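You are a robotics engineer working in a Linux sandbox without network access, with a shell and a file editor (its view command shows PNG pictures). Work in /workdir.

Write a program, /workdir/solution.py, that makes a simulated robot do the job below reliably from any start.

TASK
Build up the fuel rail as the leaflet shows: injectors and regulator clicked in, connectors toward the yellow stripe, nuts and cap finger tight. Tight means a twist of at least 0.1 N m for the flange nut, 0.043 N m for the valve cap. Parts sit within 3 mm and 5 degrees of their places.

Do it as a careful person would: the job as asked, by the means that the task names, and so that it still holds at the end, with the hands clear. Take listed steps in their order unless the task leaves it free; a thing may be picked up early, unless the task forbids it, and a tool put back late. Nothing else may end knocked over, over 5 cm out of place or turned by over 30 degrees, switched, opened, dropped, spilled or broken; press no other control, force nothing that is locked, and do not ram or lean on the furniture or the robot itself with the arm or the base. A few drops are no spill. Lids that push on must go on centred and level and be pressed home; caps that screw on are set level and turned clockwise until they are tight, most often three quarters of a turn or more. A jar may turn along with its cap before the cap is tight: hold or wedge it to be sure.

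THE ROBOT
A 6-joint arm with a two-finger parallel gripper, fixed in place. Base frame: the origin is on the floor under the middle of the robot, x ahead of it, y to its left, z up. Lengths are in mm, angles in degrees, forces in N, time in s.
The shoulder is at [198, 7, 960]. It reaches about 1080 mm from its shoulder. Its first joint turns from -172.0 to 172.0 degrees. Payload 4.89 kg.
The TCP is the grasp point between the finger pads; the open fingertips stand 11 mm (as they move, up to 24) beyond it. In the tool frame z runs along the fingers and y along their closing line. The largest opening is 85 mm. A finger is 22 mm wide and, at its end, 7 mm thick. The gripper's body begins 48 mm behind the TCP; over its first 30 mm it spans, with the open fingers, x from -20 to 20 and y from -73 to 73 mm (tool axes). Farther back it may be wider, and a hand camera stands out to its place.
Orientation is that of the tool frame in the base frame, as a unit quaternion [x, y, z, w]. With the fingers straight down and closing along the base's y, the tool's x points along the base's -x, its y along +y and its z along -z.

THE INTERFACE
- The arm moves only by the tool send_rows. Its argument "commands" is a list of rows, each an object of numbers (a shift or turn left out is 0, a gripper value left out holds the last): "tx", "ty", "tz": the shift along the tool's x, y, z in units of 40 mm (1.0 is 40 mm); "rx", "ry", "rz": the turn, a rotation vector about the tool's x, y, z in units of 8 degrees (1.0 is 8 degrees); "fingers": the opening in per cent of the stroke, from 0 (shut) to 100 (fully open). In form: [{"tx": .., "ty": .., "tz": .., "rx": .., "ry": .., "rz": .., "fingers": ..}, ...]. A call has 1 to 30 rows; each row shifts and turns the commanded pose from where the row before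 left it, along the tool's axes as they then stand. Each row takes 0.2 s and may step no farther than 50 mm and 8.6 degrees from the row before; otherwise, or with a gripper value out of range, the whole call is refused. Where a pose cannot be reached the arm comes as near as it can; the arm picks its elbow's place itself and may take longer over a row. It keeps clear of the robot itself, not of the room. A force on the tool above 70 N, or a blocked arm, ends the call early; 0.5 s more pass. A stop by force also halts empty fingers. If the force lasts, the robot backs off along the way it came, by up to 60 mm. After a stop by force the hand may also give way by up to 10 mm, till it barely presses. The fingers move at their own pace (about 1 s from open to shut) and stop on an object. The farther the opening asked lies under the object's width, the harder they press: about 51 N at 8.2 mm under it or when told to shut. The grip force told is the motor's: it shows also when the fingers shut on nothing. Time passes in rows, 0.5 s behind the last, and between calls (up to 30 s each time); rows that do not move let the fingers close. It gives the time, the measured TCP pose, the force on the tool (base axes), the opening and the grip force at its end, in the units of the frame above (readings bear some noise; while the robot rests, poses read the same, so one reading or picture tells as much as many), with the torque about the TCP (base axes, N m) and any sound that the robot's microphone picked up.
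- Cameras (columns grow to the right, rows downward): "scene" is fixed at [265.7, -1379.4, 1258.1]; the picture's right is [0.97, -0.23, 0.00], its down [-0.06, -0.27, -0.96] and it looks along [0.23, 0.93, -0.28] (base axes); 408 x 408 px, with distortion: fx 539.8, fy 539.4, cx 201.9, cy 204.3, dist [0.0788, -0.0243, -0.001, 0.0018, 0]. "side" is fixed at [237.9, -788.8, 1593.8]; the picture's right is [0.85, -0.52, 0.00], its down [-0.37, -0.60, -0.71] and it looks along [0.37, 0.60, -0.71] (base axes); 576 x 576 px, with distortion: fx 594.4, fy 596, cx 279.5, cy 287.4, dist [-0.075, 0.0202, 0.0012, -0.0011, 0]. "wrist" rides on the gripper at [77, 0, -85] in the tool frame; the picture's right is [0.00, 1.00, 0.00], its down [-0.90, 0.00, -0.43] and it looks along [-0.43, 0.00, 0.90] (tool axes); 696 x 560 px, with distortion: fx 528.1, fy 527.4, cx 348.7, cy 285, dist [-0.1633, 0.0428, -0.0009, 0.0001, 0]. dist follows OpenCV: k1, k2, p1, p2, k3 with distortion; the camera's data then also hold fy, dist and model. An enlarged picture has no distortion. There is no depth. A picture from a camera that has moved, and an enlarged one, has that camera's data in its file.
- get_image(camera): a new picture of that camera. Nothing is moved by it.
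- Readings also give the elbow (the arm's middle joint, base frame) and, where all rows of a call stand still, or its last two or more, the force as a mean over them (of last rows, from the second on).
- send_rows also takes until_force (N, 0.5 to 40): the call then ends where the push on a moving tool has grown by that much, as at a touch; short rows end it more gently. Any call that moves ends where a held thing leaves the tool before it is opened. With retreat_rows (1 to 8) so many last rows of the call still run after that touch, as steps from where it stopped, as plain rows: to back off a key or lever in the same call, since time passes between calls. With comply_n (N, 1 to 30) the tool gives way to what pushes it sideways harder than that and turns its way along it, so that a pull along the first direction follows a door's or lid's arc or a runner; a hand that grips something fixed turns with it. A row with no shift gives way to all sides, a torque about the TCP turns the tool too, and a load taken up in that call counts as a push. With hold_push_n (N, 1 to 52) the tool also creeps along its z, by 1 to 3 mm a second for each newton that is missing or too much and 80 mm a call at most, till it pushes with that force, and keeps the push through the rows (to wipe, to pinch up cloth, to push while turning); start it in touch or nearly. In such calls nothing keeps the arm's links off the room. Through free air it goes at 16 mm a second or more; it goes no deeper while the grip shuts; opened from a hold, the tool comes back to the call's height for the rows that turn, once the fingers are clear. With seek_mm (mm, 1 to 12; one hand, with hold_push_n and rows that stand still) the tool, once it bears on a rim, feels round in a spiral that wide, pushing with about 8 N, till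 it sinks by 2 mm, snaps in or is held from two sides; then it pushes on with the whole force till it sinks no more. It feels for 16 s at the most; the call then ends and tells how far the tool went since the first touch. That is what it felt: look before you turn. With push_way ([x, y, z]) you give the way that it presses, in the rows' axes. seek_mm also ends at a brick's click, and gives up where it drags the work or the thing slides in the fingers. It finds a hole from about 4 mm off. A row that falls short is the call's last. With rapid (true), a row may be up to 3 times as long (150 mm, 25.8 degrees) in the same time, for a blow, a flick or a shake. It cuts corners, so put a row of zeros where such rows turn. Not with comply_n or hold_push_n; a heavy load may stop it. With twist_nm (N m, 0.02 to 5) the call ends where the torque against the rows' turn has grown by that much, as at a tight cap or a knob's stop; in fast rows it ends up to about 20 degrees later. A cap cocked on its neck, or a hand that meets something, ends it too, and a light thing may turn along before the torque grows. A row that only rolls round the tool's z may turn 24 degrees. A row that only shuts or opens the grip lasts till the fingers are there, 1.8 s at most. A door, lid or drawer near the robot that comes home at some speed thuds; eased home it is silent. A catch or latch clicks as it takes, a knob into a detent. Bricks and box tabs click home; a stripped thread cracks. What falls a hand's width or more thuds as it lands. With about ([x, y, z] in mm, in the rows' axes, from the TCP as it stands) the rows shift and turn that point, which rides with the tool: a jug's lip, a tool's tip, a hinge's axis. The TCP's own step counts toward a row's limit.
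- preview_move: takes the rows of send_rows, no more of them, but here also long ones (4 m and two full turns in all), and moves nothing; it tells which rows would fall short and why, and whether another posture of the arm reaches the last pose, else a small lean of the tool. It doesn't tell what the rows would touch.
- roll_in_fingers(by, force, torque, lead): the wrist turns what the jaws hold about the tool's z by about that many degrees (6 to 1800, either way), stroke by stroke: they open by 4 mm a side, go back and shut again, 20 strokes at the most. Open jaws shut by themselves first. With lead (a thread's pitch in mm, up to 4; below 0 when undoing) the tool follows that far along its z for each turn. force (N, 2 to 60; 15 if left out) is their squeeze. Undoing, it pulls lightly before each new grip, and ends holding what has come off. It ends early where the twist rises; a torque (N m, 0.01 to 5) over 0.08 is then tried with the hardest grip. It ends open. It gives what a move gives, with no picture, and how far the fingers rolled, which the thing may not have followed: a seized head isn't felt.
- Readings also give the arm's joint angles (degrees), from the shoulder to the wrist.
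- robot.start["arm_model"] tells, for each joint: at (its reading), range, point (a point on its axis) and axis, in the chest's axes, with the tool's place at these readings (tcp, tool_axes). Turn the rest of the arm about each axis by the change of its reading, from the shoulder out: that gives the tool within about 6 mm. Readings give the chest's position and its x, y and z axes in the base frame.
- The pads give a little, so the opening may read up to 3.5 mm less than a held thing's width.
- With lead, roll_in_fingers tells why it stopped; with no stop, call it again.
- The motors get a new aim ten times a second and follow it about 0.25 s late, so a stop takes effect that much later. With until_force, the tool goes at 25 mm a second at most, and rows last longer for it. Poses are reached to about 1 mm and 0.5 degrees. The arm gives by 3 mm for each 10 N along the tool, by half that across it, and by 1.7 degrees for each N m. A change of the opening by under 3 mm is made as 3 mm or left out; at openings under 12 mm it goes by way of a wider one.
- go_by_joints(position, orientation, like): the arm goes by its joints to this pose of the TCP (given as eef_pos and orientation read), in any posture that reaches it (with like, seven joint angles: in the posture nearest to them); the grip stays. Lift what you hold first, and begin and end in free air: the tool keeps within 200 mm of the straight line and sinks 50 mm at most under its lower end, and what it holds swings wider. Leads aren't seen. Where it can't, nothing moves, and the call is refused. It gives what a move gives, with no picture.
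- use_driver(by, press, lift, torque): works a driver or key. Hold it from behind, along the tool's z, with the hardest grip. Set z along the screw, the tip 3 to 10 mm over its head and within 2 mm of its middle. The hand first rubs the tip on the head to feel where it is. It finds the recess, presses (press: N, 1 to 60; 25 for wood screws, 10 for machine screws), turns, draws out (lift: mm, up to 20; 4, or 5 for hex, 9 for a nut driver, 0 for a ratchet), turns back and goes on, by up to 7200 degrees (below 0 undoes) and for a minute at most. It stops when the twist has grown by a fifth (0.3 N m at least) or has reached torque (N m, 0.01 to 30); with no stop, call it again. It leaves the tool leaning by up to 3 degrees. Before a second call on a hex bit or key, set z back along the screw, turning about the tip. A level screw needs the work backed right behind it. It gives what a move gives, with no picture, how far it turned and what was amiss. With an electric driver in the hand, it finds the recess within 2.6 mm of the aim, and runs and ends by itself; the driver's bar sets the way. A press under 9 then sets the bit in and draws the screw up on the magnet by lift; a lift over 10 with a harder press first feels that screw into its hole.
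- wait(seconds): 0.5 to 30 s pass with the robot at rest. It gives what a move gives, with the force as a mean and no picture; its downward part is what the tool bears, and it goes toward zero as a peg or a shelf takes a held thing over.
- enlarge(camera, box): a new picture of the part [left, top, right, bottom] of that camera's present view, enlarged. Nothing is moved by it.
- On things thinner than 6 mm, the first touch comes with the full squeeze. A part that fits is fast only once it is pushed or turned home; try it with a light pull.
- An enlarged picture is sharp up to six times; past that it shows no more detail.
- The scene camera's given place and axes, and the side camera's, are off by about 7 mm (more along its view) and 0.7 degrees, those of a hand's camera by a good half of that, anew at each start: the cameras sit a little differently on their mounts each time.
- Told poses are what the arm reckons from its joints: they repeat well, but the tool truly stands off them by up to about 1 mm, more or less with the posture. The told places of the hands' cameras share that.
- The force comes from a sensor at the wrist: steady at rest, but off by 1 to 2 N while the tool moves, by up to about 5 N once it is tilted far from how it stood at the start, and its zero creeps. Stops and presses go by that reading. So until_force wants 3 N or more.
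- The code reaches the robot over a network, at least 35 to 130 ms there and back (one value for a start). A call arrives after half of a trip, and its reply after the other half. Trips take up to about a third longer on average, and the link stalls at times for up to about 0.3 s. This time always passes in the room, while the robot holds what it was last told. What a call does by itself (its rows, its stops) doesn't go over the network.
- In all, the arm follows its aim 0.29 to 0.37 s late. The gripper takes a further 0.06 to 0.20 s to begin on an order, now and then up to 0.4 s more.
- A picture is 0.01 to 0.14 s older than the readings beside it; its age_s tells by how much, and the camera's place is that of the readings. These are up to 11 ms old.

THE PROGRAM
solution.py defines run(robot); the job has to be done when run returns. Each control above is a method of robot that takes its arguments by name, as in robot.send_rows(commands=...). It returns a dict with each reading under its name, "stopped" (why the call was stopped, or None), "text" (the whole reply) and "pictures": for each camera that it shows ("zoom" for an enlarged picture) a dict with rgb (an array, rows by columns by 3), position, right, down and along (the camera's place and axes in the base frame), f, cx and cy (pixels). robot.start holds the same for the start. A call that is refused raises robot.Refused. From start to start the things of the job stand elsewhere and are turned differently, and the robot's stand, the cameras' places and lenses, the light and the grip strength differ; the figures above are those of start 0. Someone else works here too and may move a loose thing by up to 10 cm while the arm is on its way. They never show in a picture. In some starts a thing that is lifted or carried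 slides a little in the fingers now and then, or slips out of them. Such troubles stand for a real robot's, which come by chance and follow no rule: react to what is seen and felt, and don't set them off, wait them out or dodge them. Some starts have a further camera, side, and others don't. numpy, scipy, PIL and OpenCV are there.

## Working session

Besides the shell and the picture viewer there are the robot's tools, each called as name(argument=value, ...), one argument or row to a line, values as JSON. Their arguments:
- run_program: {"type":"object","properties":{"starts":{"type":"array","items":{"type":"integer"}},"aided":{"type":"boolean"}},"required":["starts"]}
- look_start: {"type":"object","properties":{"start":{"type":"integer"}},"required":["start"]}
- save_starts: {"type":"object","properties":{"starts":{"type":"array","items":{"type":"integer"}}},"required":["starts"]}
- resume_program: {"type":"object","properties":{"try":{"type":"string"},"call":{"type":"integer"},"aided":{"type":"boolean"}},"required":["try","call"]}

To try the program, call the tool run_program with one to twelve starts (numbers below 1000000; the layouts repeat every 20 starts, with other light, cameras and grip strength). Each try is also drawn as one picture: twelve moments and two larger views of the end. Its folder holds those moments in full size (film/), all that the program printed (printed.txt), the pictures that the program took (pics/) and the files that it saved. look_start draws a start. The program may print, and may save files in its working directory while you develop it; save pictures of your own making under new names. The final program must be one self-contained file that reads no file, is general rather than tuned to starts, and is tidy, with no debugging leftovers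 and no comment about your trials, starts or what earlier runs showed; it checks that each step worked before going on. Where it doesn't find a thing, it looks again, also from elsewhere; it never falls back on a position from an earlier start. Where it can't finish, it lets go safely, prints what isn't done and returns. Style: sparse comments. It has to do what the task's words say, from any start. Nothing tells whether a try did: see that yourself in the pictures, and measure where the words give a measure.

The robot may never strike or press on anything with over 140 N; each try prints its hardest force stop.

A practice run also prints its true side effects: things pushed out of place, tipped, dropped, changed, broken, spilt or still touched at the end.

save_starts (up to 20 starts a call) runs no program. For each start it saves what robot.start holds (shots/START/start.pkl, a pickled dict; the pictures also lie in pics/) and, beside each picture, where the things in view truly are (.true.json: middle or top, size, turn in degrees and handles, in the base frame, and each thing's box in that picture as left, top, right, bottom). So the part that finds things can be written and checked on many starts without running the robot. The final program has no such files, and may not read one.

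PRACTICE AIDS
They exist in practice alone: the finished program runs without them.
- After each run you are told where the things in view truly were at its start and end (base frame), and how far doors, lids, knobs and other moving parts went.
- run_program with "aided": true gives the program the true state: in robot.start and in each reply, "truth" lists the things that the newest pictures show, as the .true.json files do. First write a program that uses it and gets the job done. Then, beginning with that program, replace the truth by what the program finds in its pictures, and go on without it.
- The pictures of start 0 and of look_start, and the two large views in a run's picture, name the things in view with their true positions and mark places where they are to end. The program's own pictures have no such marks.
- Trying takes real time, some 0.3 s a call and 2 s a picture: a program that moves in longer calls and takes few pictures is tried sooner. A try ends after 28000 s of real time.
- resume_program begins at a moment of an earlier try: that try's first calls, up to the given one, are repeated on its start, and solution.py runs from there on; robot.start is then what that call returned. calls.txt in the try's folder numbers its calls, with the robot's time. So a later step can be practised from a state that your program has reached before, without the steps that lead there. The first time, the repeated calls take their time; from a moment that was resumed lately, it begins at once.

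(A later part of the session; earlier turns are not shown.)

```bash
cd /workdir && cat src/a_geom.py src/b_solids.py src/c_parts.py
```

```text
"""Builds up the fuel rail: injectors, rail, flange nuts, regulator, valve cap.

Parts are found by colour in the hand camera's pictures and measured by fitting solid models
to their edges. Parts that lie on their side are stood up in the white blocks and taken anew
from above. Lengths are in mm, angles in degrees, poses are 4 x 4 matrices.
"""
from dataclasses import dataclass
from functools import lru_cache
from itertools import islice, product

import cv2
import numpy as np
from scipy.spatial.transform import Rotation

X, Y, Z = np.eye(3)


class Trouble(Exception):
    """A step did not work out."""


# ---------------------------------------------------------------- geometry

def norm(v):
    return float(np.linalg.norm(v))


def unit(v):
    v = np.asarray(v, float)
    return v / np.maximum(np.linalg.norm(v, axis=-1, keepdims=True), 1e-9)


def frame(axes=np.eye(3), origin=(0, 0, 0)):
    pose = np.eye(4)
    pose[:3, :3], pose[:3, 3] = axes, origin
    return pose


def shift(v):
    return frame(origin=v)


def spin(axis, angle):
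    return frame(Rotation.from_rotvec(unit(axis) * angle, degrees=True).as_matrix())


def nudge(step):
    return frame(Rotation.from_rotvec(step[3:6], degrees=True).as_matrix(), step[:3])


def inverse(pose):
    return frame(pose[:3, :3].T, -pose[:3, :3].T @ pose[:3, 3])


def carry(pose, points):
    return np.asarray(points, float) @ pose[:3, :3].T + pose[:3, 3]


def pointing(z, x=None, origin=(0, 0, 0)):
    """The frame with this z axis whose x axis is nearest to x."""
    z = unit(z)
    if x is None or norm(np.cross(z, x)) < 1e-6:
        x = X if abs(z[0]) < 0.9 else Y
    y = unit(np.cross(z, x))
    return frame(np.column_stack([np.cross(y, z), y, z]), origin)


def turn_of(pose):
    return Rotation.from_matrix(pose[:3, :3]).as_rotvec(degrees=True)


def difference(a, b):
    """Shift and turn from pose a to pose b, in the axes of a."""
    step = inverse(a) @ b
    return np.r_[step[:3, 3], turn_of(step)]


def angle_between(a, b):
    return float(np.degrees(np.arccos(np.clip(unit(a) @ unit(b), -1, 1))))


def heading(angle):
    a = np.radians(angle)
    return np.stack([np.cos(a), np.sin(a), np.zeros_like(a)], -1)


def bearing(v):
    return float(np.degrees(np.arctan2(v[1], v[0])))


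def wrap(angle, period=360.0):
    return (angle + period / 2) % period - period / 2


def straight(a, b, step=10.0, turn=4.0):
    """Poses on the straight way from a to b, without a."""
    d = difference(a, b)
    n = int(max(1, np.ceil(norm(d[:3]) / step), np.ceil(norm(d[3:]) / turn)))
    return [a @ nudge(d * i / n) for i in range(1, n + 1)]


# ---------------------------------------------------------------- solid models

NOTHING, STEEL, GREEN, BLUE, BRASS, BLACK, WHITE, YELLOW = range(8)
FACES = 18


@dataclass
class Solids:
    """Convex bodies, each with its faces (normal, offset), corners, a ball around it and its stuff."""
    faces: np.ndarray
    corners: np.ndarray
    balls: np.ndarray
    stuff: np.ndarray

    def at(self, pose):
        normals = self.faces[..., :3] @ pose[:3, :3].T
        offsets = self.faces[..., 3] + normals @ pose[:3, 3]
        balls = np.c_[carry(pose, self.balls[:, :3]), self.balls[:, 3]]
        return Solids(np.concatenate([normals, offsets[..., None]], -1), carry(pose, self.corners), balls, self.stuff)

    def only(self, keep):
        return Solids(self.faces[keep], self.corners[keep], self.balls[keep], self.stuff[keep])

    def near(self, point, radius):
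        return self.only((self.faces[..., :3] @ point - self.faces[..., 3]).max(1) < radius)

    @staticmethod
    def join(parts):
        empty = np.zeros((0, FACES, 4)), np.zeros((0, 2 * FACES, 3)), np.zeros((0, 4)), np.zeros(0, int)
        return Solids(*map(np.concatenate, zip(empty, *((p.faces, p.corners, p.balls, p.stuff) for p in parts))))

    def cast(self, eye, rays):
        """How far each ray gets, and the stuff that it meets there."""
        centres = self.balls[:, :3] - eye
        aside = (centres ** 2).sum(1) - (rays @ centres.T) ** 2
        ray, body = np.nonzero(aside < self.balls[:, 3] ** 2)
        faces = self.faces[body]
        rate = np.einsum('nfk,nk->nf', faces[..., :3], rays[ray])
        rate[np.abs(rate) < 1e-9] = 1e-9
        t = (faces[..., 3] - faces[..., :3] @ eye) / rate
        enter, leave = np.where(rate < 0, t, -1e9).max(1), np.where(rate > 0, t, 1e9).min(1)
        order = np.flatnonzero((enter < leave) & (enter > 0))
        order = order[np.argsort(-enter[order])]
        depth, stuff = np.full(len(rays), np.inf), np.full(len(rays), NOTHING)
        depth[ray[order]], stuff[ray[order]] = enter[order], self.stuff[body[order]]
        return depth, stuff

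    def clearance(self, points, radius=0.0, far=15.0):
        """The least gap between the bodies and balls around some points, up to far."""
        low, high = self.corners.min(1) - far - radius, self.corners.max(1) + far + radius
        least = far
        for body in np.flatnonzero(np.all((low < points.max(0)) & (high > points.min(0)), axis=1)):
            close = points[np.all((points > low[body]) & (points < high[body]), axis=1)]
            gaps = (close @ self.faces[body, :, :3].T - self.faces[body, :, 3]).max(1)
            least = min(least, np.min(gaps, initial=np.inf) - radius)
        return float(least)


class Shape:
    """A thing in its own frame: bodies, the edges that a camera sees, and points on its skin."""

    def __init__(self, grain=3.0):
        self.grain = grain
        self.bodies, self.lines, self.rings, self.cones, self.patches = [], [], [], [], []

    def body(self, lower, upper, stuff, place):
        """The body between two polygons with their corners counter-clockwise."""
        lower, upper = carry(place, lower), carry(place, upper)
        sides = unit(np.cross(np.roll(lower, -1, 0) - lower, upper - lower))
        axis = unit(np.cross(lower[1] - lower[0], lower[2] - lower[1]))
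        normals = np.vstack([sides, -axis, axis])
        offsets = (normals * np.vstack([lower, lower[0], upper[0]])).sum(1)
        corners = np.vstack([lower, upper])
        middle = corners.mean(0)
        ball = np.r_[middle, np.linalg.norm(corners - middle, axis=1).max()]
        faces, corners = np.resize(np.c_[normals, offsets], (1, FACES, 4)), np.resize(corners, (1, 2 * FACES, 3))
        self.bodies.append(Solids(faces, corners, ball[None], np.array([stuff])))
        pitch = max(self.grain, ball[3] / 12)
        for a, b, c, d, normal in zip(lower, np.roll(lower, -1, 0), upper, np.roll(upper, -1, 0), sides):
            self.patch(a, b, c, d, normal, stuff, pitch)
        for polygon, normal in ((lower, -axis), (upper, axis)):
            half = len(polygon) // 2
            for i in range(half - 1):
                self.patch(polygon[i], polygon[i + 1], polygon[-1 - i], polygon[-2 - i], normal, stuff, pitch)
        return lower, upper

    def patch(self, a, b, c, d, normal, stuff, pitch):
        wide, long = (norm(b - a) + norm(d - c)) / 2, (norm(c - a) + norm(d - b)) / 2
        n, m = (max(1, round(size / pitch)) for size in (wide, long))
        u, v = (g.reshape(-1, 1) for g in np.meshgrid((np.arange(n) + 0.5) / n, (np.arange(m) + 0.5) / m))
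        points = (a + u * (b - a)) * (1 - v) + (c + u * (d - c)) * v
        self.patches.append(np.c_[points, np.tile([*normal, stuff, wide * long / (n * m)], (n * m, 1))])

    def prism(self, outline, z0, z1, stuff, place=np.eye(4), edges=True):
        outline = np.asarray(outline, float)
        lower, upper = self.body(*(np.c_[outline, np.full(len(outline), z)] for z in (z0, z1)), stuff, place)
        if edges:
            for a, b in ((lower, np.roll(lower, -1, 0)), (upper, np.roll(upper, -1, 0)), (lower, upper)):
                self.lines += zip(a, b)

    def box(self, xs, ys, zs, stuff, place=np.eye(4), edges=True):
        (x0, x1), (y0, y1) = sorted(xs), sorted(ys)
        self.prism([(x0, y0), (x1, y0), (x1, y1), (x0, y1)], *zs, stuff, place, edges)

    def hexagon(self, flats, z0, z1, stuff, place=np.eye(4), edges=True):
        self.prism(flats / np.sqrt(3) * heading(np.arange(0, 360, 60))[:, :2], z0, z1, stuff, place, edges)

    def turned(self, profile, stuff, place=np.eye(4), edges=True):
        """A body of revolution through the points (radius, height)."""
        circle = heading(np.arange(FACES - 2) * 360 / (FACES - 2))
        for (r0, z0), (r1, z1) in zip(profile, profile[1:]):
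            self.body(r0 * circle + z0 * Z, r1 * circle + z1 * Z, stuff, place)
            if edges:
                self.cones.append((place, r0, z0, r1, z1))
        for r, z in profile if edges else ():
            self.ring(r, z, place)

    def ring(self, radius, z, place=np.eye(4), sunk=0.0):
        self.rings.append((place @ shift(z * Z), radius, sunk))

    def hole(self, radius, z, place=np.eye(4)):
        self.turned([(radius, z - 0.1), (radius, z + 0.05)], BLACK, place, edges=False)
        self.ring(radius, z, place)

    def done(self):
        self.solids = Solids.join(self.bodies)
        skin = np.vstack(self.patches)
        outside = skin[:, :3] + 0.3 * skin[:, 3:6]
        gaps = (np.einsum('bfk,nk->nbf', self.solids.faces[..., :3], outside) - self.solids.faces[..., 3]).max(2)
        self.skin = skin[gaps.min(1) > 0]
        corners = self.solids.corners.reshape(-1, 3)
        self.middle = (corners.min(0) + corners.max(0)) / 2
        self.radius = np.linalg.norm(corners - self.middle, axis=1).max()
        points = np.vstack([corners, self.skin[:, :3]])
        self.points = points[np.unique(np.round(points / self.grain), axis=0, return_index=True)[1]]
        return self

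    def edges(self, eye, pitch):
        """Rows (point, tangent, sunk) on every edge and on the outlines seen from the eye."""
        lines = list(self.lines)
        for place, r0, z0, r1, z1 in self.cones:
            e = carry(inverse(place), eye)
            cosine = (r0 + (r1 - r0) / (z1 - z0) * (e[2] - z0)) / max(np.hypot(e[0], e[1]), 1e-6)
            if abs(cosine) < 1:
                for way in heading(bearing(e) + np.degrees(np.arccos(cosine)) * np.array([-1, 1])):
                    lines.append(carry(place, [r0 * way + z0 * Z, r1 * way + z1 * Z]))
        rows = [np.zeros((0, 7))]
        for a, b in lines:
            n = min(round(norm(b - a) / pitch), 30)
            u = (np.arange(n)[:, None] + 1) / (n + 1)
            rows.append(np.c_[a + u * (b - a), np.tile([*unit(b - a), 0], (n, 1))])
        for place, radius, sunk in self.rings:
            angles = np.linspace(0, 360, int(np.clip(6.3 * radius / pitch, 8, 60)), endpoint=False)
            tangents = heading(angles + 90) @ place[:3, :3].T
            rows.append(np.c_[carry(place, radius * heading(angles)), tangents, np.full(len(angles), sunk)])
        return np.vstack(rows)


# ---------------------------------------------------------------- the things of the job

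# The manifold's frame lies on the bench, with x along the bores and -y toward the stripe.
BORES = (-105, -35, 35, 105)
STUDS = ((-70, 28), (70, 28))
BOSS_TOP, POST_TOP, STUD_TOP = 52.0, 125.0, 144.0
# The rail's frame lies under its cups.
EAR_UNDER, EAR_TOP = 29.5, 34.0
PORT_X, PORT_TOP, VALVE_X, VALVE_BASE, VALVE_TOP = 127.0, 46.0, -125.0, 38.0, 44.5
INJECTOR_STUB, REGULATOR_STUB = 13.2, 10.0
BENCH = 740.0           # a first guess at the bench's height, until it is measured
WORK_SIDE, WORK_FRONT, WORK_BACK = 640, -240, 350  # the clear part of the bench around the manifold
OPEN = 85.2
MOUNT = pointing([-0.4302, 0, 0.9028], Y, [76.3, -1.2, -84.7])


def manifold_shape(fine=True):
    s = Shape(5)
    s.box((-174.7, 174.7), (-61.7, 61.7), (0, 7.7), BLACK)
    s.box((-150, 150), (-23, 45), (7.7, 36), STEEL, edges=False)
    s.box((-148.2, 148.2), (-22.7, -16.5), (36, 36.3), YELLOW)
    for x, y in product((-165, 165), (-52, 52)):
        s.turned([(6.5, 7.7), (6.5, 12)], STEEL, shift([x, y, 0]), edges=False)
    for x in BORES:
        place = shift([x, 0, 0])
        s.turned([(13.9, 36), (13.9, BOSS_TOP)], STEEL, place, fine)
        s.turned([(13.6, 23), (13.6, 43.9)], STEEL, place @ shift(22 * Z) @ spin(X, 90), fine)
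        if fine:
            s.ring(8.4, BOSS_TOP, place)
            s.ring(7.2, BOSS_TOP - 1.3, place, sunk=2)
    for x, y in STUDS:
        s.turned([(11, 36), (9, POST_TOP)], STEEL, shift([x, y, 0]), fine)
        s.turned([(3.95, POST_TOP), (3.95, STUD_TOP - 0.8), (3.3, STUD_TOP)], STEEL, shift([x, y, 0]), fine)
    return s.done()


def block_shape(half_x, half_y, height, holes, radius):
    s = Shape(5)
    s.box((-half_x, half_x), (-half_y, half_y), (0, height), WHITE)
    for x, y in holes:
        s.hole(radius, height, shift([x, y, 0]))
    for way in (-1, 1):
        s.box((way * half_x, way * (half_x + 21.9)), (-11.9, 11.9), (0, 2.7), BLACK)
        s.turned([(4.7, 2.7), (4.7, 6)], STEEL, shift([way * (half_x + 12), 0, 0]), edges=False)
    return s.done()


def leaflet_shape():
    s = Shape(10)
    s.box((-210, 210), (0, 3), (0, 298), STEEL, spin(X, -27.5))
    return s.done()


def injector_shape():
    s = Shape(2)
    s.turned([(5.1, 0), (7.05, 2.5), (7.05, 5.2)], STEEL)
    s.turned([(7.15, 5.2), (7.15, 7.35)], BLUE)
    s.turned([(7.05, 7.35), (7.05, INJECTOR_STUB)], STEEL)
    s.turned([(10.5, INJECTOR_STUB), (10.5, 25.4)], STEEL)
    s.turned([(9.5, 25.4), (9.5, 49.5), (6.5, 53.45)], GREEN)
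    s.turned([(6.5, 53.45), (6.5, 60.3)], STEEL)
    s.turned([(6.75, 60.3), (6.75, 62.4)], BLUE)
    s.turned([(6.5, 62.4), (6.5, 64.55), (4, 68)], STEEL)
    s.box((6.5, 23.9), (-6.75, 6.75), (35.3, 46.6), BLACK)
    return s.done()


def rail_shape():
    s = Shape(3)
    for x in (-145, -72.5, 0, 72.5):
        s.box((x, x + 72.5), (-9.6, 9.6), (13.2, 33.8), STEEL, edges=False)
        s.lines += [(np.array([x, y, z]), np.array([x + 72.5, y, z])) for y, z in product((-9.5, 9.5), (13.3, 33.7))]
    for x, z in product((-144.6, 144.6), (13.3, 33.7)):
        s.lines.append((np.array([x, -9, z]), np.array([x, 9, z])))
    for x in BORES:
        s.turned([(11.4, 0), (11.4, 13.2)], STEEL, shift([x, 0, 0]))
    for x, y in STUDS:
        s.turned([(11, EAR_UNDER), (11, EAR_TOP)], STEEL, shift([x, y, 0]))
        s.ring(4.55, EAR_TOP, shift([x, y, 0]))
        s.box((x - 8, x + 8), (9.6, y - 7), (EAR_UNDER, EAR_TOP), STEEL)
    s.turned([(12.9, 33.8), (12.9, PORT_TOP - 0.3)], STEEL, shift(PORT_X * X))
    s.ring(7.2, PORT_TOP - 0.3, shift(PORT_X * X))
    s.hexagon(12.2, 33.8, VALVE_BASE, BRASS, shift(VALVE_X * X))
    s.turned([(3.75, VALVE_BASE), (3.75, VALVE_TOP - 0.8), (3.3, VALVE_TOP)], BRASS, shift(VALVE_X * X))
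    s.turned([(4, 145), (4, 165)], STEEL, shift(23.5 * Z) @ spin(Y, -90))
    return s.done()


def regulator_shape():
    s = Shape(2.5)
    s.turned([(4, 0), (6, 2), (6, REGULATOR_STUB)], STEEL)
    s.turned([(15.9, REGULATOR_STUB), (17.8, 12.5), (17.8, 21.5)], BRASS)
    s.turned([(19, 21.5), (19, 24.5)], BRASS)
    s.turned([(17.8, 24.5), (17.8, 34), (11.9, 40)], BRASS)
    s.turned([(2.5, 40), (2.5, 50)], BRASS)
    return s.done()


def nut_shape():
    s = Shape(1.5)
    s.turned([(8.85, 0), (8.85, 1.8)], BRASS)
    s.hexagon(13, 1.8, 10.3, BRASS)
    s.hole(4.3, 10.3)
    s.hole(4.3, 0, spin(X, 180))
    return s.done()


def cap_shape():
    s = Shape(2)
    s.turned([(7.85, 0), (7.85, 15), (6.9, 16)], BLUE)
    s.hole(4, 0, spin(X, 180))
    return s.done()


def fingertip(gap):
    """How far the fingertips stand beyond the TCP at this opening."""
    return np.sqrt(57.5 ** 2 - (gap / 2 - 5.7) ** 2) - 32.5


def pads_shape(gap):
    s = Shape(3)
    tip = fingertip(gap) + 0.45
    for way in (-1, 1):
        inner, back, outer = way * (gap / 2 + np.array([0.15, 1.5, 6.6]))
        s.box((-11, 11), (inner, back), (tip - 37.5, tip), BLACK, edges=False)
        s.box((-11, 11), (back, outer), (tip - 37.5, tip - 4), STEEL, edges=False)
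        s.lines += list(np.array([[(-11, inner, tip - 34), (-11, inner, tip - 6)], [(-7, inner, tip), (7, inner, tip)],
                                  [(11, outer, tip - 34), (11, outer, tip - 6)], [(8.75, back, tip), (8.75, outer, tip)]]))
    return s.done()


@lru_cache(None)
def hand_shape(gap):
    s = Shape(4)
    g, tip = gap / 2, fingertip(gap)
    for side in (np.eye(4), spin(Z, 180)):
        s.box((-11, 11), (g, g + 7.5), (tip - 37.5, tip), BLACK, side)
        flat = side @ pointing(X, Y)
        s.prism([(g + 5, tip - 5), (g + 5, tip - 45), (g + 30, tip - 45), (g + 13.5, tip - 5)], -7.5, 7.5, BLACK, flat)
        s.prism([(g + 1, tip - 38), (g + 1, tip - 56), (g + 33, tip - 56), (g + 33, tip - 44), (g + 15, tip - 38)],
                -14, 14, BLACK, flat)
        s.prism([(g + 1, tip - 50), (8, -96), (66, -96), (68 + g / 7, -56 - g / 2), (g + 33, tip - 50)], -20, 20, BLACK, flat)
    s.box((-20, 20), (-25, 25), (-101, -47), BLACK)
    s.grain = 8
    s.turned([(39, -200), (39, -100)], BLACK)
    s.box((-56, -30), (-18, 18), (-123, -82), BLACK)
    s.box((-18, 18), (-18, 18), (-32, 2), BLACK, MOUNT)
    s.box((-10, 10), (18, 60), (-24, -10), BLACK, MOUNT)
    s.grain = 4
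    return s.done()


def turns(yaws, tilt=0, rolls=(0,)):
    return Rotation.from_euler('ZYZ', list(product(yaws, [tilt], rolls)), degrees=True).as_matrix()


def lying(tilt, roll, shape):
    """The pose in which a shape rests on a level top at the origin, tipped and rolled like this."""
    pose = spin(Y, tilt) @ spin(Z, roll) @ shift(-shape.middle)
    return shift(-carry(pose, shape.points)[:, 2].min() * Z) @ pose


@dataclass(eq=False)
class Kind:
    name: str
    shape: Shape
    mark: int           # the stuff by which it is spotted
    anchor: tuple       # the middle of that patch
    area: tuple         # the least and most that is seen of it, in mm2
    turns: list         # for each way in which it may rest, how it may be turned
    rests: tuple = ()   # tilts and rolls in which it can be laid on the bench; none if it is fixed
    period: float = 360  # it looks the same when turned by this about z; 0 if round
    leeway: tuple = ((0,), (0,))  # how far the patch's middle may lie off the anchor, along x and y

    @property
    def variants(self):
        """Small turns of it, or for the rail the turns that leave its bar in place."""
        if self is RAIL:
            pivot, moves = 23.5 * Z, [spin(Z, yaw) @ spin(X, roll) for yaw, roll in product((0, 180), (0, 90, 180, 270))]
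        else:
            pivot, moves = self.shape.middle, [spin(axis, 10) for axis in (X, -X, Y, -Y)]
            moves += [spin(Z, roll) for roll in ((0, -30, 30) if self.period else (0,))]
        return [shift(pivot) @ move @ shift(-pivot) for move in moves]


ROUND = range(0, 360, 15)
SMALL_HOLES, LARGE_HOLES = ((0, 0),), tuple(product((-25, 25), (-30, 30)))
SMALL_TOP, LARGE_TOP = 17.7, 22.0
MANIFOLD = Kind('manifold', manifold_shape(), BLACK, (0, 0, 8), (7000, 50000), [turns(range(0, 360, 4))],
                leeway=(range(-100, 101, 25), range(-60, 61, 12)))
LARGE_BLOCK = Kind('injector block', block_shape(50, 55, LARGE_TOP, LARGE_HOLES, 7.7), WHITE, (0, 0, 22),
                   (5000, 18000), [turns(range(0, 180, 5))], period=180, leeway=((-20, 0, 20),) * 2)
SMALL_BLOCK = Kind('regulator block', block_shape(30, 30, SMALL_TOP, SMALL_HOLES, 7), WHITE, (0, 0, 18),
                   (1800, 6000), [turns(range(0, 180, 5))], period=180, leeway=((-10, 0, 10),) * 2)
LEAFLET = Kind('leaflet', leaflet_shape(), STEEL, (0, 0, 0), (0, 0), [])
INJECTOR = Kind('injector', injector_shape(), GREEN, (0, 0, 38), (90, 1500),
                [turns(ROUND, 92, (81,)), turns(ROUND, 92, (-81,)), turns(ROUND), turns(ROUND, 180),
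                 *(turns(ROUND, tilt, range(0, 360, 30)) for tilt in (35, 60, 77, 92, 107, 128))],
                ((92, 81), (92, -81)))
RAIL = Kind('rail', rail_shape(), STEEL, (0, 0, 26), (2000, 14000),
            [turns(range(0, 360, 3)) @ spin(X, roll)[:3, :3] for roll in (0, 90, -55, -160)],
            ((0, 0),), leeway=(range(-90, 91, 30), (0,)))
REGULATOR = Kind('regulator', regulator_shape(), BRASS, (0, 0, 25), (450, 2400),
                 [*(turns(range(yaw, yaw + 40, 10), 90) for yaw in range(0, 360, 40)),
                  *(turns(ROUND, tilt) for tilt in (0, 45, 68, 112, 140))], ((90, 0),), period=0)
NUT = Kind('flange nut', nut_shape(), BRASS, (0, 0, 5), (45, 480),
           [turns(range(0, 60, 10)), turns(range(0, 60, 10), 180), turns(ROUND, 104, (30,))],
           ((0, 0), (104, 30)), period=60)
CAP = Kind('valve cap', cap_shape(), BLUE, (0, 0, 8), (110, 520),
           [turns([0]), turns([0], 180), turns(ROUND, 90)], ((0, 0), (90, 0)), period=0)
NEEDED = {INJECTOR: 4, RAIL: 1, REGULATOR: 1, NUT: 2, CAP: 1}


@dataclass(eq=False)
class Thing:
    kind: Kind
    pose: np.ndarray
    quality: float = 0.0  # the share of its edges that the pictures showed
    edges: float = 0.0    # how many were sought
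    seen_from: float = np.inf
    seat: object = None   # where it was put
    fitted: bool = False

    @property
    def middle(self):
        return carry(self.pose, self.kind.shape.middle)

    @property
    def solids(self):
        return self.kind.shape.solids.at(self.pose)

    @property
    def merit(self):
        return self.quality ** 2 * self.edges ** 0.7
```

```bash
cd /workdir && cat src/d_kin.py src/e_vision.py src/g_arm.py
```

```text
# ---------------------------------------------------------------- the arm

class Kinematics:
    """The six joints, in the posture with the elbow up and the wrist bent down."""

    def __init__(self, start):
        model = start['arm_model']
        point, axis = np.array(model['point']), np.array(model['axis'])
        self.limits = np.delete(np.array(model['range']), 2, axis=0)
        self.base = np.array(start['chest position']) + point[0]
        flat = point - np.outer(point @ axis[1], axis[1])
        self.upper, self.fore = norm(flat[3] - flat[2]), norm(flat[4] - flat[3])
        self.hand = float((model['tcp'] - point[5]) @ axis[6])
        self.wrist = float((point[4] - model['tcp']) @ axis[5])
        self.aside = float((model['tcp'] - point[0] - self.hand * axis[6]) @ axis[1])

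    def chain(self, joints):
        """The tool's pose, the elbow, the wrist's first joint and that joint's axis."""
        pan, lift, bend, nod, swing, roll = np.radians(joints)
        out, side = heading(joints[0]), heading(joints[0] + 90)
        elbow = self.base + self.upper * (np.sin(lift) * out + np.cos(lift) * Z)
        wrist = elbow + self.fore * (np.sin(lift + bend) * out + np.cos(lift + bend) * Z)
        pitch = lift + bend - nod
        link = np.cos(pitch) * out - np.sin(pitch) * Z
        z = -(np.sin(pitch) * out + np.cos(pitch) * Z) * np.sin(swing) + side * np.cos(swing)
        x = -link * np.cos(roll) - np.cross(z, link) * np.sin(roll)
        origin = wrist + self.aside * side + self.wrist * link + self.hand * z
        return frame(np.column_stack([x, np.cross(z, x), z]), origin), elbow, wrist, side

    def pose(self, joints):
        return self.chain(joints)[0]

    def solve(self, pose, spare=4.0):
        """The joint angles for a pose, or None where it is out of easy reach."""
        x, z = pose[:3, 0], pose[:3, 2]
        centre = pose[:3, 3] - self.hand * z - self.base
        reach = np.hypot(centre[0], centre[1])
        if reach < 2 * self.aside:
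            return None
        pan = bearing(centre) - np.degrees(np.arcsin(self.aside / reach))
        out, side = heading(pan), heading(pan + 90)
        swing = np.arccos(np.clip(z @ side, -1, 1))
        pitch = np.arctan2(-z @ out, -z[2])
        link = np.cos(pitch) * out - np.sin(pitch) * Z
        wrist = centre - self.wrist * link
        r, h = wrist @ out, wrist[2]
        cosine = (r * r + h * h - self.upper ** 2 - self.fore ** 2) / (2 * self.upper * self.fore)
        if abs(cosine) > 1 or np.sin(swing) < 0.42:
            return None
        bend = np.arccos(cosine)
        lift = np.arctan2(r, h) - np.arctan2(self.fore * np.sin(bend), self.upper + self.fore * cosine)
        roll = np.arctan2(-x @ np.cross(z, link), -x @ link)
        joints = np.r_[pan, np.degrees([lift, bend, lift + bend - pitch, swing, roll])]
        margin = spare * np.array([1, 1, 4, 1, 1, 1])
        if np.any(joints < self.limits[:, 0] + margin) or np.any(joints > self.limits[:, 1] - margin):
            return None
        return joints

    def links(self, joints):
        """Points along the middle of the forearm and the wrist."""
        pose, elbow, wrist, side = self.chain(joints)
        second = wrist + self.aside * side
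        third = pose[:3, 3] - self.hand * pose[:3, 2]
        rods = [(elbow, wrist, 10), (wrist - 15 * side, second, 5), (second - 15 * unit(third - second), third, 4),
                (third - 15 * pose[:3, 2], third + 40 * pose[:3, 2], 3)]
        return np.vstack([np.linspace(*rod) for rod in rods])


# ---------------------------------------------------------------- pictures

def ramp(value, low, high):
    return np.clip((value - low) / (high - low), 0, 1)


def shades(rgb):
    """Brightness, warmth and greenness; the last two hardly depend on the light's strength."""
    red, green, blue = np.moveaxis(np.log(np.asarray(rgb, np.float32) + 8), -1, 0)
    return np.stack([(red + green + blue) / 3, (red + green) / 2 - blue, green - red])


def bench_shade(rgb):
    """The shade of the bench top: that of most of the bright, warm pixels."""
    light, warmth, _ = shade = shades(cv2.blur(rgb, (3, 3)))
    return np.median(shade[:, (warmth > 0.3) & (light >= np.percentile(light[warmth > 0.3], 60))], axis=1)


def lighting(rgb, bench):
    """The shade that the bench has around each pixel, in this picture's light and exposure."""
    off = shades(cv2.resize(rgb, None, fx=1 / 8, fy=1 / 8, interpolation=cv2.INTER_AREA)) - bench[:, None, None]
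    wood = (np.abs(off[1] + 0.17 * off[0]) < 0.1) & (np.abs(off[2]) < 0.1) & (off[0] > -0.75)
    sums = cv2.GaussianBlur(np.dstack([*(off * wood), wood]), (0, 0), 9)
    return np.moveaxis(cv2.resize(bench + sums[..., :3] / (sums[..., 3:] + 0.02), rgb.shape[1::-1]), -1, 0)


def tints_of(rgb, bench):
    """For each stuff, how much each pixel looks like it."""
    light, warmth, greenness = shades(rgb) - lighting(rgb, bench)
    green = ramp(greenness, 0.25, 0.6) * ramp(warmth + greenness / 2, -0.6, -0.3)
    blue = ramp(-warmth, 0.65, 1.0) * (1 - green)
    grey = ramp(-warmth, 0.08, 0.33) * (1 - green) * (1 - blue)
    brass = ramp(greenness + 0.4 * warmth - 0.08 * light, 0.025, 0.08) * ramp(warmth, -0.25, -0.08) * (1 - green)
    wood = (1 - green) * (1 - blue) * (1 - grey) * (1 - brass)
    tints = {NOTHING: wood, STEEL: grey, GREEN: green, BLUE: blue, BRASS: brass, BLACK: -light / 0.9,
             WHITE: (light - 2 * np.maximum(warmth, -0.5) / 3) / 0.5, YELLOW: ramp(warmth, 0.05, 0.6) * (1 - green)}
    return {stuff: tint.astype(np.float32) for stuff, tint in tints.items()}


class View:
    """A picture with its lens, the told place of its camera and the place of the tool."""

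    def __init__(self, picture, bench, offset, tool, gap):
        self.rgb = cv2.GaussianBlur(np.asarray(picture['rgb'], np.float32), (0, 0), 0.8)
        self.told = pointing(picture['along'], picture['right'], picture['position'])
        self.camera, self.tool, self.gap = self.told @ offset, tool, gap
        hand = hand_shape(round(gap)).solids
        self.hand = hand.only(hand.balls[:, 2] > -80).at(tool)
        self.focal = np.array([picture['f'], picture.get('fy', picture['f'])])
        self.centre = np.array([picture['cx'], picture['cy']])
        self.dist = np.array(picture.get('dist', np.zeros(5)), float)
        self.size = np.array(self.rgb.shape[1::-1])
        self.tints = tints_of(self.rgb, bench)

    @property
    def eye(self):
        return self.camera[:3, 3]

    def project(self, points, camera=None):
        camera = self.camera if camera is None else camera
        local = (points - camera[:3, 3]) @ camera[:3, :3]
        flat = np.clip(local[..., :2] / np.maximum(local[..., 2:], 1e-3), -1.2, 1.2)
        k1, k2, p1, p2, k3 = self.dist
        x, y = flat[..., 0], flat[..., 1]
        r2 = x * x + y * y
        gain = 1 + r2 * (k1 + r2 * (k2 + r2 * k3))
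        bent = np.stack([x * gain + 2 * p1 * x * y + p2 * (r2 + 2 * x * x),
                         y * gain + 2 * p2 * x * y + p1 * (r2 + 2 * y * y)], -1)
        return bent * self.focal + self.centre

    def ray(self, pixel):
        matrix = np.array([[self.focal[0], 0, self.centre[0]], [0, self.focal[1], self.centre[1]], [0, 0, 1]])
        flat = cv2.undistortPoints(np.array(pixel, float).reshape(1, 1, 2), matrix, self.dist)
        return unit(self.camera[:3, :3] @ np.r_[flat.ravel(), 1])

    def on_level(self, pixel, z):
        ray = self.ray(pixel)
        return self.eye + ray * (z - self.eye[2]) / min(ray[2], -0.05)

    def shows(self, pixels, border=2):
        return np.all((pixels >= border) & (pixels <= self.size - 1 - border), axis=-1)


def sample(image, pixels):
    return cv2.remap(image, pixels.astype(np.float32), None, cv2.INTER_LINEAR, borderMode=cv2.BORDER_REPLICATE)


@dataclass
class Match:
    """Edge points of a shape, and the lines in a picture on which they were found."""
    view: View
    points: np.ndarray
    normals: np.ndarray
    offsets: np.ndarray
    weights: np.ndarray
    scale: float
    sought: float

    def misses(self, pose, camera=None):
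        pixels = self.view.project(carry(pose, self.points), camera)
        return ((pixels * self.normals).sum(1) - self.offsets) / self.scale


def match_edges(view, shape, pose, others, reach):
    """Seeks the shape's visible edges in a picture, up to reach (mm) from where the pose puts them."""
    scale = view.focal[0] / max(norm(carry(pose, shape.solids.balls[:, :3].mean(0)) - view.eye), 50)
    rows = shape.edges(carry(inverse(pose), view.eye), max(0.7, 5 / scale))
    rows = rows[view.shows(view.project(carry(pose, rows[:, :3])), 4)]
    points, tangents = carry(pose, rows[:, :3]), rows[:, 3:6] @ pose[:3, :3].T
    distance, rays = np.linalg.norm(points - view.eye, axis=1), unit(points - view.eye)
    across = unit(np.cross(rays, tangents))
    solids = Solids.join([shape.solids.at(pose), others])
    sides = [solids.cast(view.eye, unit(points + way * 0.6 * across - view.eye)) for way in (-1, 1)]
    hidden = solids.cast(view.eye, rays)[0] < distance - 0.5 - 2 * rows[:, 6]
    keep = ~hidden & (np.abs((rays * tangents).sum(1)) < 0.95)
    if keep.sum() < 5:
        return Match(view, np.zeros((0, 3)), np.zeros((0, 2)), np.zeros(0), np.zeros(0), scale, 0.0)
    rows, points, tangents, across = rows[keep], points[keep], tangents[keep], across[keep]
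    before, after = sides[0][1][keep], sides[1][1][keep]

    pixels = view.project(points)
    along = unit(view.project(points + 0.1 * tangents) - pixels)
    normals = along[:, ::-1] * [1, -1]
    normals *= np.sign(((view.project(points + 0.1 * across) - pixels) * normals).sum(1))[:, None]
    span = max(2.0, reach * scale)
    steps = np.arange(-int(span) - 4, int(span) + 5)
    grid = pixels[:, None] + steps[:, None] * normals[:, None]
    colours = np.sqrt(sum(sample(view.rgb, grid + k * along[:, None]) for k in (-1.5, 0, 1.5)) / 3 + 10)
    slope = np.linalg.norm(np.gradient(colours, axis=1), axis=2)
    slope[~view.shows(grid)] = 0

    known = ((before > STEEL) | (after > STEEL)) & (before != after)
    fall, apart = np.zeros_like(slope), int(np.clip(0.5 * scale, 2, 4))
    for stuff in (set(before) | set(after)) - {NOTHING}:
        tint = sample(view.tints[stuff], grid)
        sign = ((before == stuff).astype(float) - (after == stuff)) * np.where(known & (stuff == STEEL), 0, 1)
        fall += sign[:, None] * (np.roll(tint, apart, 1) - np.roll(tint, -apart, 1))
    gate = np.clip(np.where(known, 0.12, np.where(before == after, 1, 0.6))[:, None] + 1.5 * fall, 0.01, 1)
    peak = (slope >= np.roll(slope, 1, 1)) & (slope > np.roll(slope, -1, 1)) & (np.abs(steps) <= span)
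    strength = peak * gate * slope / (slope + 0.5)
    best = np.argmax(strength * np.exp(-(steps / span) ** 2), 1).clip(1, len(steps) - 2)
    i = np.arange(len(best))
    left, top, right = slope[i, best - 1], slope[i, best], slope[i, best + 1]
    found = steps[best] + np.clip(0.5 * (left - right) / np.minimum(left - 2 * top + right, -1e-6), -1, 1)
    worth = np.where(known, 1.0, 0.5)
    weights = worth * np.clip(2.5 * (strength[i, best] - 0.1), 0, 1)
    return Match(view, rows[:, :3], normals, (pixels * normals).sum(1) + found, weights, scale, worth.sum())


def least_squares(misses, weights, spread, tolerance, start):
    """Robust Gauss-Newton for parameters that are expected near zero, within their spread."""
    x = start.copy()
    for _ in range(4):
        r = misses(x)
        jacobian = np.column_stack([(misses(x + 1e-3 * e) - r) / 1e-3 for e in np.eye(len(x))])
        w = weights / (1 + (r / tolerance) ** 2) ** 2 / (3 * tolerance) ** 2
        x -= np.linalg.solve(jacobian.T @ (w[:, None] * jacobian) + np.diag(1 / spread ** 2),
                             jacobian.T @ (w * r) + x / spread ** 2)
    return x


# ---------------------------------------------------------------- moves

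ROW, ROW_UNITS = ('tx', 'ty', 'tz', 'rx', 'ry', 'rz'), np.array([40, 40, 40, 8, 8, 8])


class Arm:
    """Sends the moves and keeps the last readings."""

    def __init__(self, robot):
        self.robot = robot
        self.read(robot.start)

    def read(self, reply, aim=None):
        self.pose = frame(Rotation.from_quat(reply['orientation']).as_matrix(), reply['eef_pos'])
        self.gap, self.force = reply['finger_gap'], np.array(reply['force'])
        self.stopped, self.text = reply.get('stopped'), reply.get('text', '')
        there = aim is not None and not self.stopped and np.all(np.abs(difference(aim, self.pose)) < [2, 2, 2, 1, 1, 1])
        self.aim = aim if there else self.pose
        return there

    def follow(self, poses, rest=1, **options):
        """Goes through the poses, with a row for each; tells whether it got to their end."""
        poses = poses + poses[-1:] * rest
        for first in range(0, len(poses), 30):
            part = poses[first:first + 30]
            rows = [dict(zip(ROW, (difference(a, b) / ROW_UNITS).tolist())) for a, b in zip([self.aim] + part, part)]
            if not self.read(self.robot.send_rows(commands=rows, **options), part[-1]):
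                return False
        return True

    def slide(self, pose, step=20.0, **options):
        return self.follow(straight(self.aim, pose, step), **options)

    def settle(self, pose):
        """Takes out what the joints' friction has left of the way to a pose nearby."""
        for _ in range(3):
            rest = difference(self.pose, pose)
            if norm(rest[:3]) < 0.3 and norm(rest[3:]) < 0.4:
                break
            self.aim = self.pose
            self.slide(pose)
        self.aim = pose

    def grip(self, gap):
        self.read(self.robot.send_rows(commands=[{'fingers': float(np.clip(100 * gap / OPEN, 0, 100))}]), self.aim)
```

```bash
cd /workdir && cat src/f_find.py
```

```text
def refine(shape, pose, views, others, reaches, spread):
    """Fits a shape to its edges in some pictures; gives the pose, and its agreement with them."""
    def posed(x):
        return pose @ shift(shape.middle) @ nudge(x) @ shift(-shape.middle)

    x, spread = np.zeros(6), np.array(spread, float)
    for reach in reaches:
        matches = [match_edges(view, shape, posed(x), others(view), reach) for view in views]
        weights = np.concatenate([m.weights for m in matches])
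        if weights.sum() < 5:
            return pose, 0.0, 0.0
        tolerance = max(reach / 3, 0.12, 0.4 / max(m.scale for m in matches))
        x = least_squares(lambda x: np.concatenate([m.misses(posed(x)) for m in matches]), weights, spread, tolerance, x)
    return posed(x), *agreement(matches, posed(x))


def agreement(matches, pose):
    """The share of the edge points that were found in their places, and their number."""
    good = sum(m.weights[np.abs(m.misses(pose)) < max(0.3, 0.7 / m.scale)].sum() for m in matches)
    sought = max(sum(m.sought for m in matches), 20)
    return good / sought, sought


def outline(view, solids, grow=0.0):
    """The mask of the pixels that the bodies cover, grown by some mm."""
    mask = np.zeros(view.size[::-1], np.uint8)
    for corners, ball in zip(solids.corners, solids.balls):
        corners = np.vstack([corners, (corners + np.roll(corners, 1, 0)) / 2])
        if ((corners - view.eye) @ view.camera[:3, 2]).min() > 10:
            hull = cv2.convexHull(view.project(corners).round().astype(np.int32))
            cv2.fillConvexPoly(mask, hull, 1)
            cv2.polylines(mask, [hull], True, 1, 1 + int(2 * grow * view.focal[0] / norm(ball[:3] - view.eye)))
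    return mask > 0


class Evidence:
    """For each stuff and pixel of a picture, how much it speaks for that stuff where no known thing accounts for it."""

    def __init__(self, view, screens, known):
        tints, light = view.tints, -0.9 * view.tints[BLACK]
        dark = np.maximum(ramp(-light, 0.45, 0.85) * tints[STEEL], ramp(-light, 1, 1.4)) * (1 - tints[GREEN]) * (1 - tints[BLUE])
        looks = {**tints, BLACK: dark, STEEL: tints[STEEL] * (1 - dark * 0.7), WHITE: tints[STEEL] * ramp(light, 0, 0.2)}
        maps = np.stack([looks[stuff] - 0.4 for stuff in sorted(looks)])
        for alike in ([STEEL, BLACK, WHITE], [BRASS, YELLOW], [GREEN], [BLUE]):
            taken = outline(view, known.only(np.isin(known.stuff, alike)), 1.5)
            maps[alike] = np.where(taken, np.minimum(maps[alike], -0.01), maps[alike])
        self.view, self.maps = view, np.pad(maps * ~outline(view, screens, 1), ((0, 0), (1, 1), (1, 1)))

    def patches(self, kind, level):
        """The middles of the patches of colour that may belong to this kind."""
        view = self.view
        mask = (self.maps[kind.mark, 1:-1, 1:-1] > 0).astype(np.uint8)
        scale = view.focal[0] / norm(view.on_level(view.size / 2, level) - view.eye)
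        kernel = cv2.getStructuringElement(cv2.MORPH_ELLIPSE, (int(2 * scale) * 2 + 1,) * 2)
        mask = cv2.morphologyEx(mask, cv2.MORPH_CLOSE, kernel)
        if kind.mark == WHITE:
            mask = cv2.morphologyEx(mask, cv2.MORPH_OPEN, kernel, iterations=4)
        _, labels, stats, middles = cv2.connectedComponentsWithStats(mask)
        deep = self.maps[YELLOW, 1:-1, 1:-1] > -0.1 if kind.mark == BRASS else mask
        for count, core, pixel in zip(stats[1:, 4], np.bincount(labels.ravel(), deep.ravel())[1:], middles[1:]):
            size = ((view.on_level(pixel, level) - view.eye) @ view.camera[:3, 2] / view.focal[0]) ** 2
            if kind.area[0] < count * size < kind.area[1] and core * size > kind.area[0] / 3:
                yield pixel

    def likeness(self, shape, axes, origins):
        """For many poses, how well the colours agree, how much of the shape is in sight, and how much could be."""
        skin = probes(shape)
        points = skin[:, :3] @ axes.transpose(0, 2, 1) + origins[:, None]
        facing = np.maximum(((skin[:, 3:6] @ axes.transpose(0, 2, 1)) * unit(self.view.eye - points)).sum(-1), 0)
        pixels = np.clip(self.view.project(points).round().astype(int) + 1, 0, self.view.size + 1)
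        votes = self.maps[skin[:, 6].astype(int), pixels[..., 1], pixels[..., 0]]
        return (votes * facing) @ skin[:, 7], ((votes != 0) * facing) @ skin[:, 7], facing @ skin[:, 7]


@lru_cache(None)
def probes(shape):
    """A few skin points of each stuff, weighted so that small coloured patches count."""
    rows = []
    for stuff in np.unique(shape.skin[:, 6]):
        skin = shape.skin[shape.skin[:, 6] == stuff]
        share = skin[:, 7].sum() / shape.skin[:, 7].sum()
        count = int(30 + share * max(220, skin[:, 7].sum() / 120))
        picked = np.random.default_rng(0).choice(len(skin), count, p=skin[:, 7] / skin[:, 7].sum())
        rows.append(np.c_[skin[picked, :7], np.full(count, skin[:, 7].sum() / count / share ** 0.3)])
    return np.vstack(rows)


def best_poses(kind, evidence, axes, origins, count):
    """The few distinct poses that agree best with the colours, each slid and turned on the bench to agree better."""
    def score(axes, origins):
        return sum(e.likeness(kind.shape, axes, origins)[0] for e in evidence)

    middle, picked = kind.shape.middle, []
    for i in np.argsort(-score(axes, origins))[:200]:
        pose = frame(axes[i], origins[i])
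        if len(picked) < count and all(apart(kind, pose, other)[1] > 50 for other in picked):
            picked.append(pose)
    for pose in picked:
        for size, (move, turn) in product((1, 0.5, 0.2), ((X, 0), (Y, 0), (0 * X, 12))):
            steps = size * np.array([0, *np.linspace(-1, 1, 12)])[:, None]
            axes = Rotation.from_rotvec(steps * turn * Z, degrees=True).as_matrix() @ pose[:3, :3]
            way = spin(Z, bearing(pose[:3, 0] if pose[2, 2] > 0.99 or kind in (RAIL, LEAFLET) else pose[:3, 2]))[:3, :3] @ move
            origins = carry(pose, middle) + steps * way * 0.3 * kind.shape.radius - axes @ middle
            best = np.argmax(score(axes, origins))
            pose = frame(axes[best], origins[best])
        yield pose


def apart(kind, a, b):
    """How far two poses of a kind lie apart, in mm and degrees, its symmetry aside."""
    distance = norm(carry(a, kind.shape.middle) - carry(b, kind.shape.middle))
    roll = abs(wrap(bearing(a[:3, :3].T @ b[:3, 0]), kind.period)) if kind.period else 0
    return distance, max(angle_between(a[:3, 2], b[:3, 2]), roll)


def foot(kind, pose):
    return carry(pose, kind.shape.points)[:, 2].min()


def slid(kind, pose, view, level):
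    """The pose, moved along the line of sight until the thing's foot is at this level."""
    sight = carry(pose, kind.shape.middle) - view.eye
    return shift(sight * (level - foot(kind, pose)) / sight[2]) @ pose


def turned_like(kind, pose, other):
    """Of the poses in which the thing looks the same, the one nearest to another."""
    roll = bearing(pose[:3, :3].T @ other[:3, 0])
    return pose @ spin(Z, kind.period * round(roll / kind.period) if kind.period else roll)


class Scene:
    """What is known of the bench and the things on it."""

    def __init__(self):
        self.level = BENCH
        self.things = []
        self.fences = []

    def first(self, kind):
        return next((thing for thing in self.things if thing.kind is kind), None)

    def loose(self, kind):
        return [thing for thing in self.things if thing.kind is kind and not thing.fitted]

    def solids(self, without=None):
        return Solids.join([thing.solids for thing in self.things if thing is not without])

    def top(self):
        return slab((-3000, 3000), (-3000, 3000), (-100, 0), shift(self.level * Z))

    def obstacles(self, without=None):
        return Solids.join([self.top(), self.solids(without), *self.fences])

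    def screens(self, without=None):
        """For a picture, the bodies that may hide a thing in it."""
        solids = self.solids(without)
        return lambda view: Solids.join([solids, view.hand])

    def evidence(self, view, without=None):
        leaflet = [thing.solids for thing in self.things if thing.kind is LEAFLET]
        return Evidence(view, Solids.join([view.hand, *leaflet]), self.solids(without))

    def on_bench(self, point):
        manifold = self.first(MANIFOLD)
        if manifold is None:
            return True
        x, y, _ = carry(inverse(manifold.pose), point)
        return abs(x) < WORK_SIDE and WORK_FRONT < y < WORK_BACK

    def floor(self, kind, view, pixel):
        """The height of what a thing seen at this pixel rests on."""
        if kind is RAIL or not kind.rests:
            return self.level
        under = Solids.join([self.top(), *(thing.solids for thing in self.things if not thing.kind.rests)])
        under = under.only(under.balls[:, 2] < self.level + 50)
        ray = view.ray(pixel)
        return max(self.level, view.eye[2] + ray[2] * min(under.cast(view.eye, ray[None])[0][0], 3000) - 12)

    def settle(self, kind, pose, views, without=None, rough=3.0):
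        """The thing at the pose near this one that fits the pictures."""
        reaches = [r for r in (12, 6, 3, 2, 1.3, 0.8) if r <= rough] + [0.5]
        spread = (4, 4, 4, 8, 8, 8) if kind.rests else (20, 20, 0.7, 0.01, 0.01, 10)
        return Thing(kind, *refine(kind.shape, pose, views, self.screens(without), reaches, spread))

    def polish(self, thing, view, without=None):
        """The best fit among those that start turned from this one."""
        kind = thing.kind
        for _ in range(3):
            starts = [thing.pose @ variant for variant in kind.variants]
            if kind is RAIL:
                starts = [slid(kind, pose, view, self.level) for pose in starts]
            best = max((self.settle(kind, pose, [view], without) for pose in starts), key=lambda t: t.merit)
            if best.merit < 1.1 * thing.merit:
                return max(best, thing, key=lambda t: t.merit)
            thing = best
        return thing

    def rest(self, thing, view):
        """Makes good what a single picture leaves open: the thing's distance, and a slight tilt."""
        kind, middle = thing.kind, thing.middle
        if angle_between(thing.pose[:3, 2], Z) < (8 if kind is RAIL else 5):
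            thing.pose = pointing(Z, thing.pose[:3, 0], middle) @ shift(-kind.shape.middle)
        if foot(kind, thing.pose) < self.level + 3:
            thing.pose = slid(kind, thing.pose, view, self.level)
        return thing

    def guesses(self, kind, evidence, pixel):
        """For each way in which it may rest, the likeliest poses of a thing seen at this pixel."""
        view = evidence.view
        ray, floor = view.ray(pixel), self.floor(kind, view, pixel)
        offsets, corners = np.array(list(product(*kind.leeway, [0]))), kind.shape.solids.corners.reshape(-1, 3)
        for axes in kind.turns:
            anchors = axes @ np.array(kind.anchor, float)
            heights = floor + anchors[:, 2] - (axes[:, 2] @ corners.T).min(1)
            origins = view.eye + np.outer((heights - view.eye[2]) / ray[2], ray) - anchors
            origins = (origins[:, None] + offsets @ axes.transpose(0, 2, 1)).reshape(-1, 3)
            yield from best_poses(kind, [evidence], np.repeat(axes, len(offsets), 0), origins, 2)

    def spot(self, kind, view, without=None, near=None, within=130.0):
        """The things of this kind that a picture shows, besides the known ones, the clearest first."""
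        evidence, found, large = self.evidence(view, without), [], kind.shape.radius > 50
        for pixel in evidence.patches(kind, self.level + 15):
            point = view.on_level(pixel, self.level + 15)
            if self.on_bench(point) and (near is None or norm((point - near)[:2]) < within):
                thing = max((self.settle(kind, pose, [view], without, 6 if large else 3)
                             for pose in self.guesses(kind, evidence, pixel)), key=lambda t: t.merit)
                if kind.rests:
                    thing = self.polish(thing, view, without)
                votes, seen, whole = np.ravel(evidence.likeness(kind.shape, thing.pose[None, :3, :3], thing.pose[None, :3, 3]))
                thing.quality *= ramp(votes / max(seen, 1), -0.1, 0.15) * ramp(seen / whole, 0.3, 0.7)
                found.append(thing)
        return sorted(found, key=lambda thing: -thing.quality)

    def find_leaflet(self, views):
        manifold = self.first(MANIFOLD).pose
        evidence = [self.evidence(view) for view in views]
        poses = np.array([manifold @ shift([x, y, 0]) @ spin(Z, yaw) for x, y, yaw in
                          product(range(-240, 241, 40), range(140, 321, 20), range(-24, 25, 8))])
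        pose = next(best_poses(LEAFLET, evidence, poses[:, :3, :3], poses[:, :3, 3], 1))
        return self.settle(LEAFLET, pose, views, rough=12)


def slab(xs, ys, zs, place):
    s = Shape(1000)
    s.box(xs, ys, zs, NOTHING, place)
    return s.bodies[0]


def calibrate(views, pose):
    """The manifold's pose and the camera's offset from its told place, from the manifold and the finger pads."""
    outlines, pads, nothing = manifold_shape(fine=False), pads_shape(views[0].gap), Solids.join([])
    x, spread = np.zeros(12), np.array([5, 5, 5, 0.6, 0.6, 0.6, 30, 30, 30, 0.01, 0.01, 10])
    for reach in (12, 8, 5, 3, 2, 1.2, 0.7, 0.5):
        for view in views:
            view.camera = view.told @ nudge(x[:6])
        shape = MANIFOLD.shape if reach < 2.5 else outlines
        matches = [match_edges(view, shape, pose @ nudge(x[6:]), view.hand, reach) for view in views]
        fingers = [match_edges(view, pads, view.tool, nothing, min(reach, 5)) for view in views]

        def misses(x):
            offset, manifold = nudge(x[:6]), pose @ nudge(x[6:])
            return np.concatenate([m.misses(manifold, m.view.told @ offset) for m in matches]
                                  + [m.misses(m.view.tool, m.view.told @ offset) for m in fingers])

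        weights = np.concatenate([m.weights for m in matches] + [6 * m.weights for m in fingers])
        x = least_squares(misses, weights, spread, max(0.2, reach / 3), x)
    for view in views:
        view.camera = view.told @ nudge(x[:6])
    return Thing(MANIFOLD, pose @ nudge(x[6:]), *agreement(matches, pose @ nudge(x[6:]))), nudge(x[:6])
```

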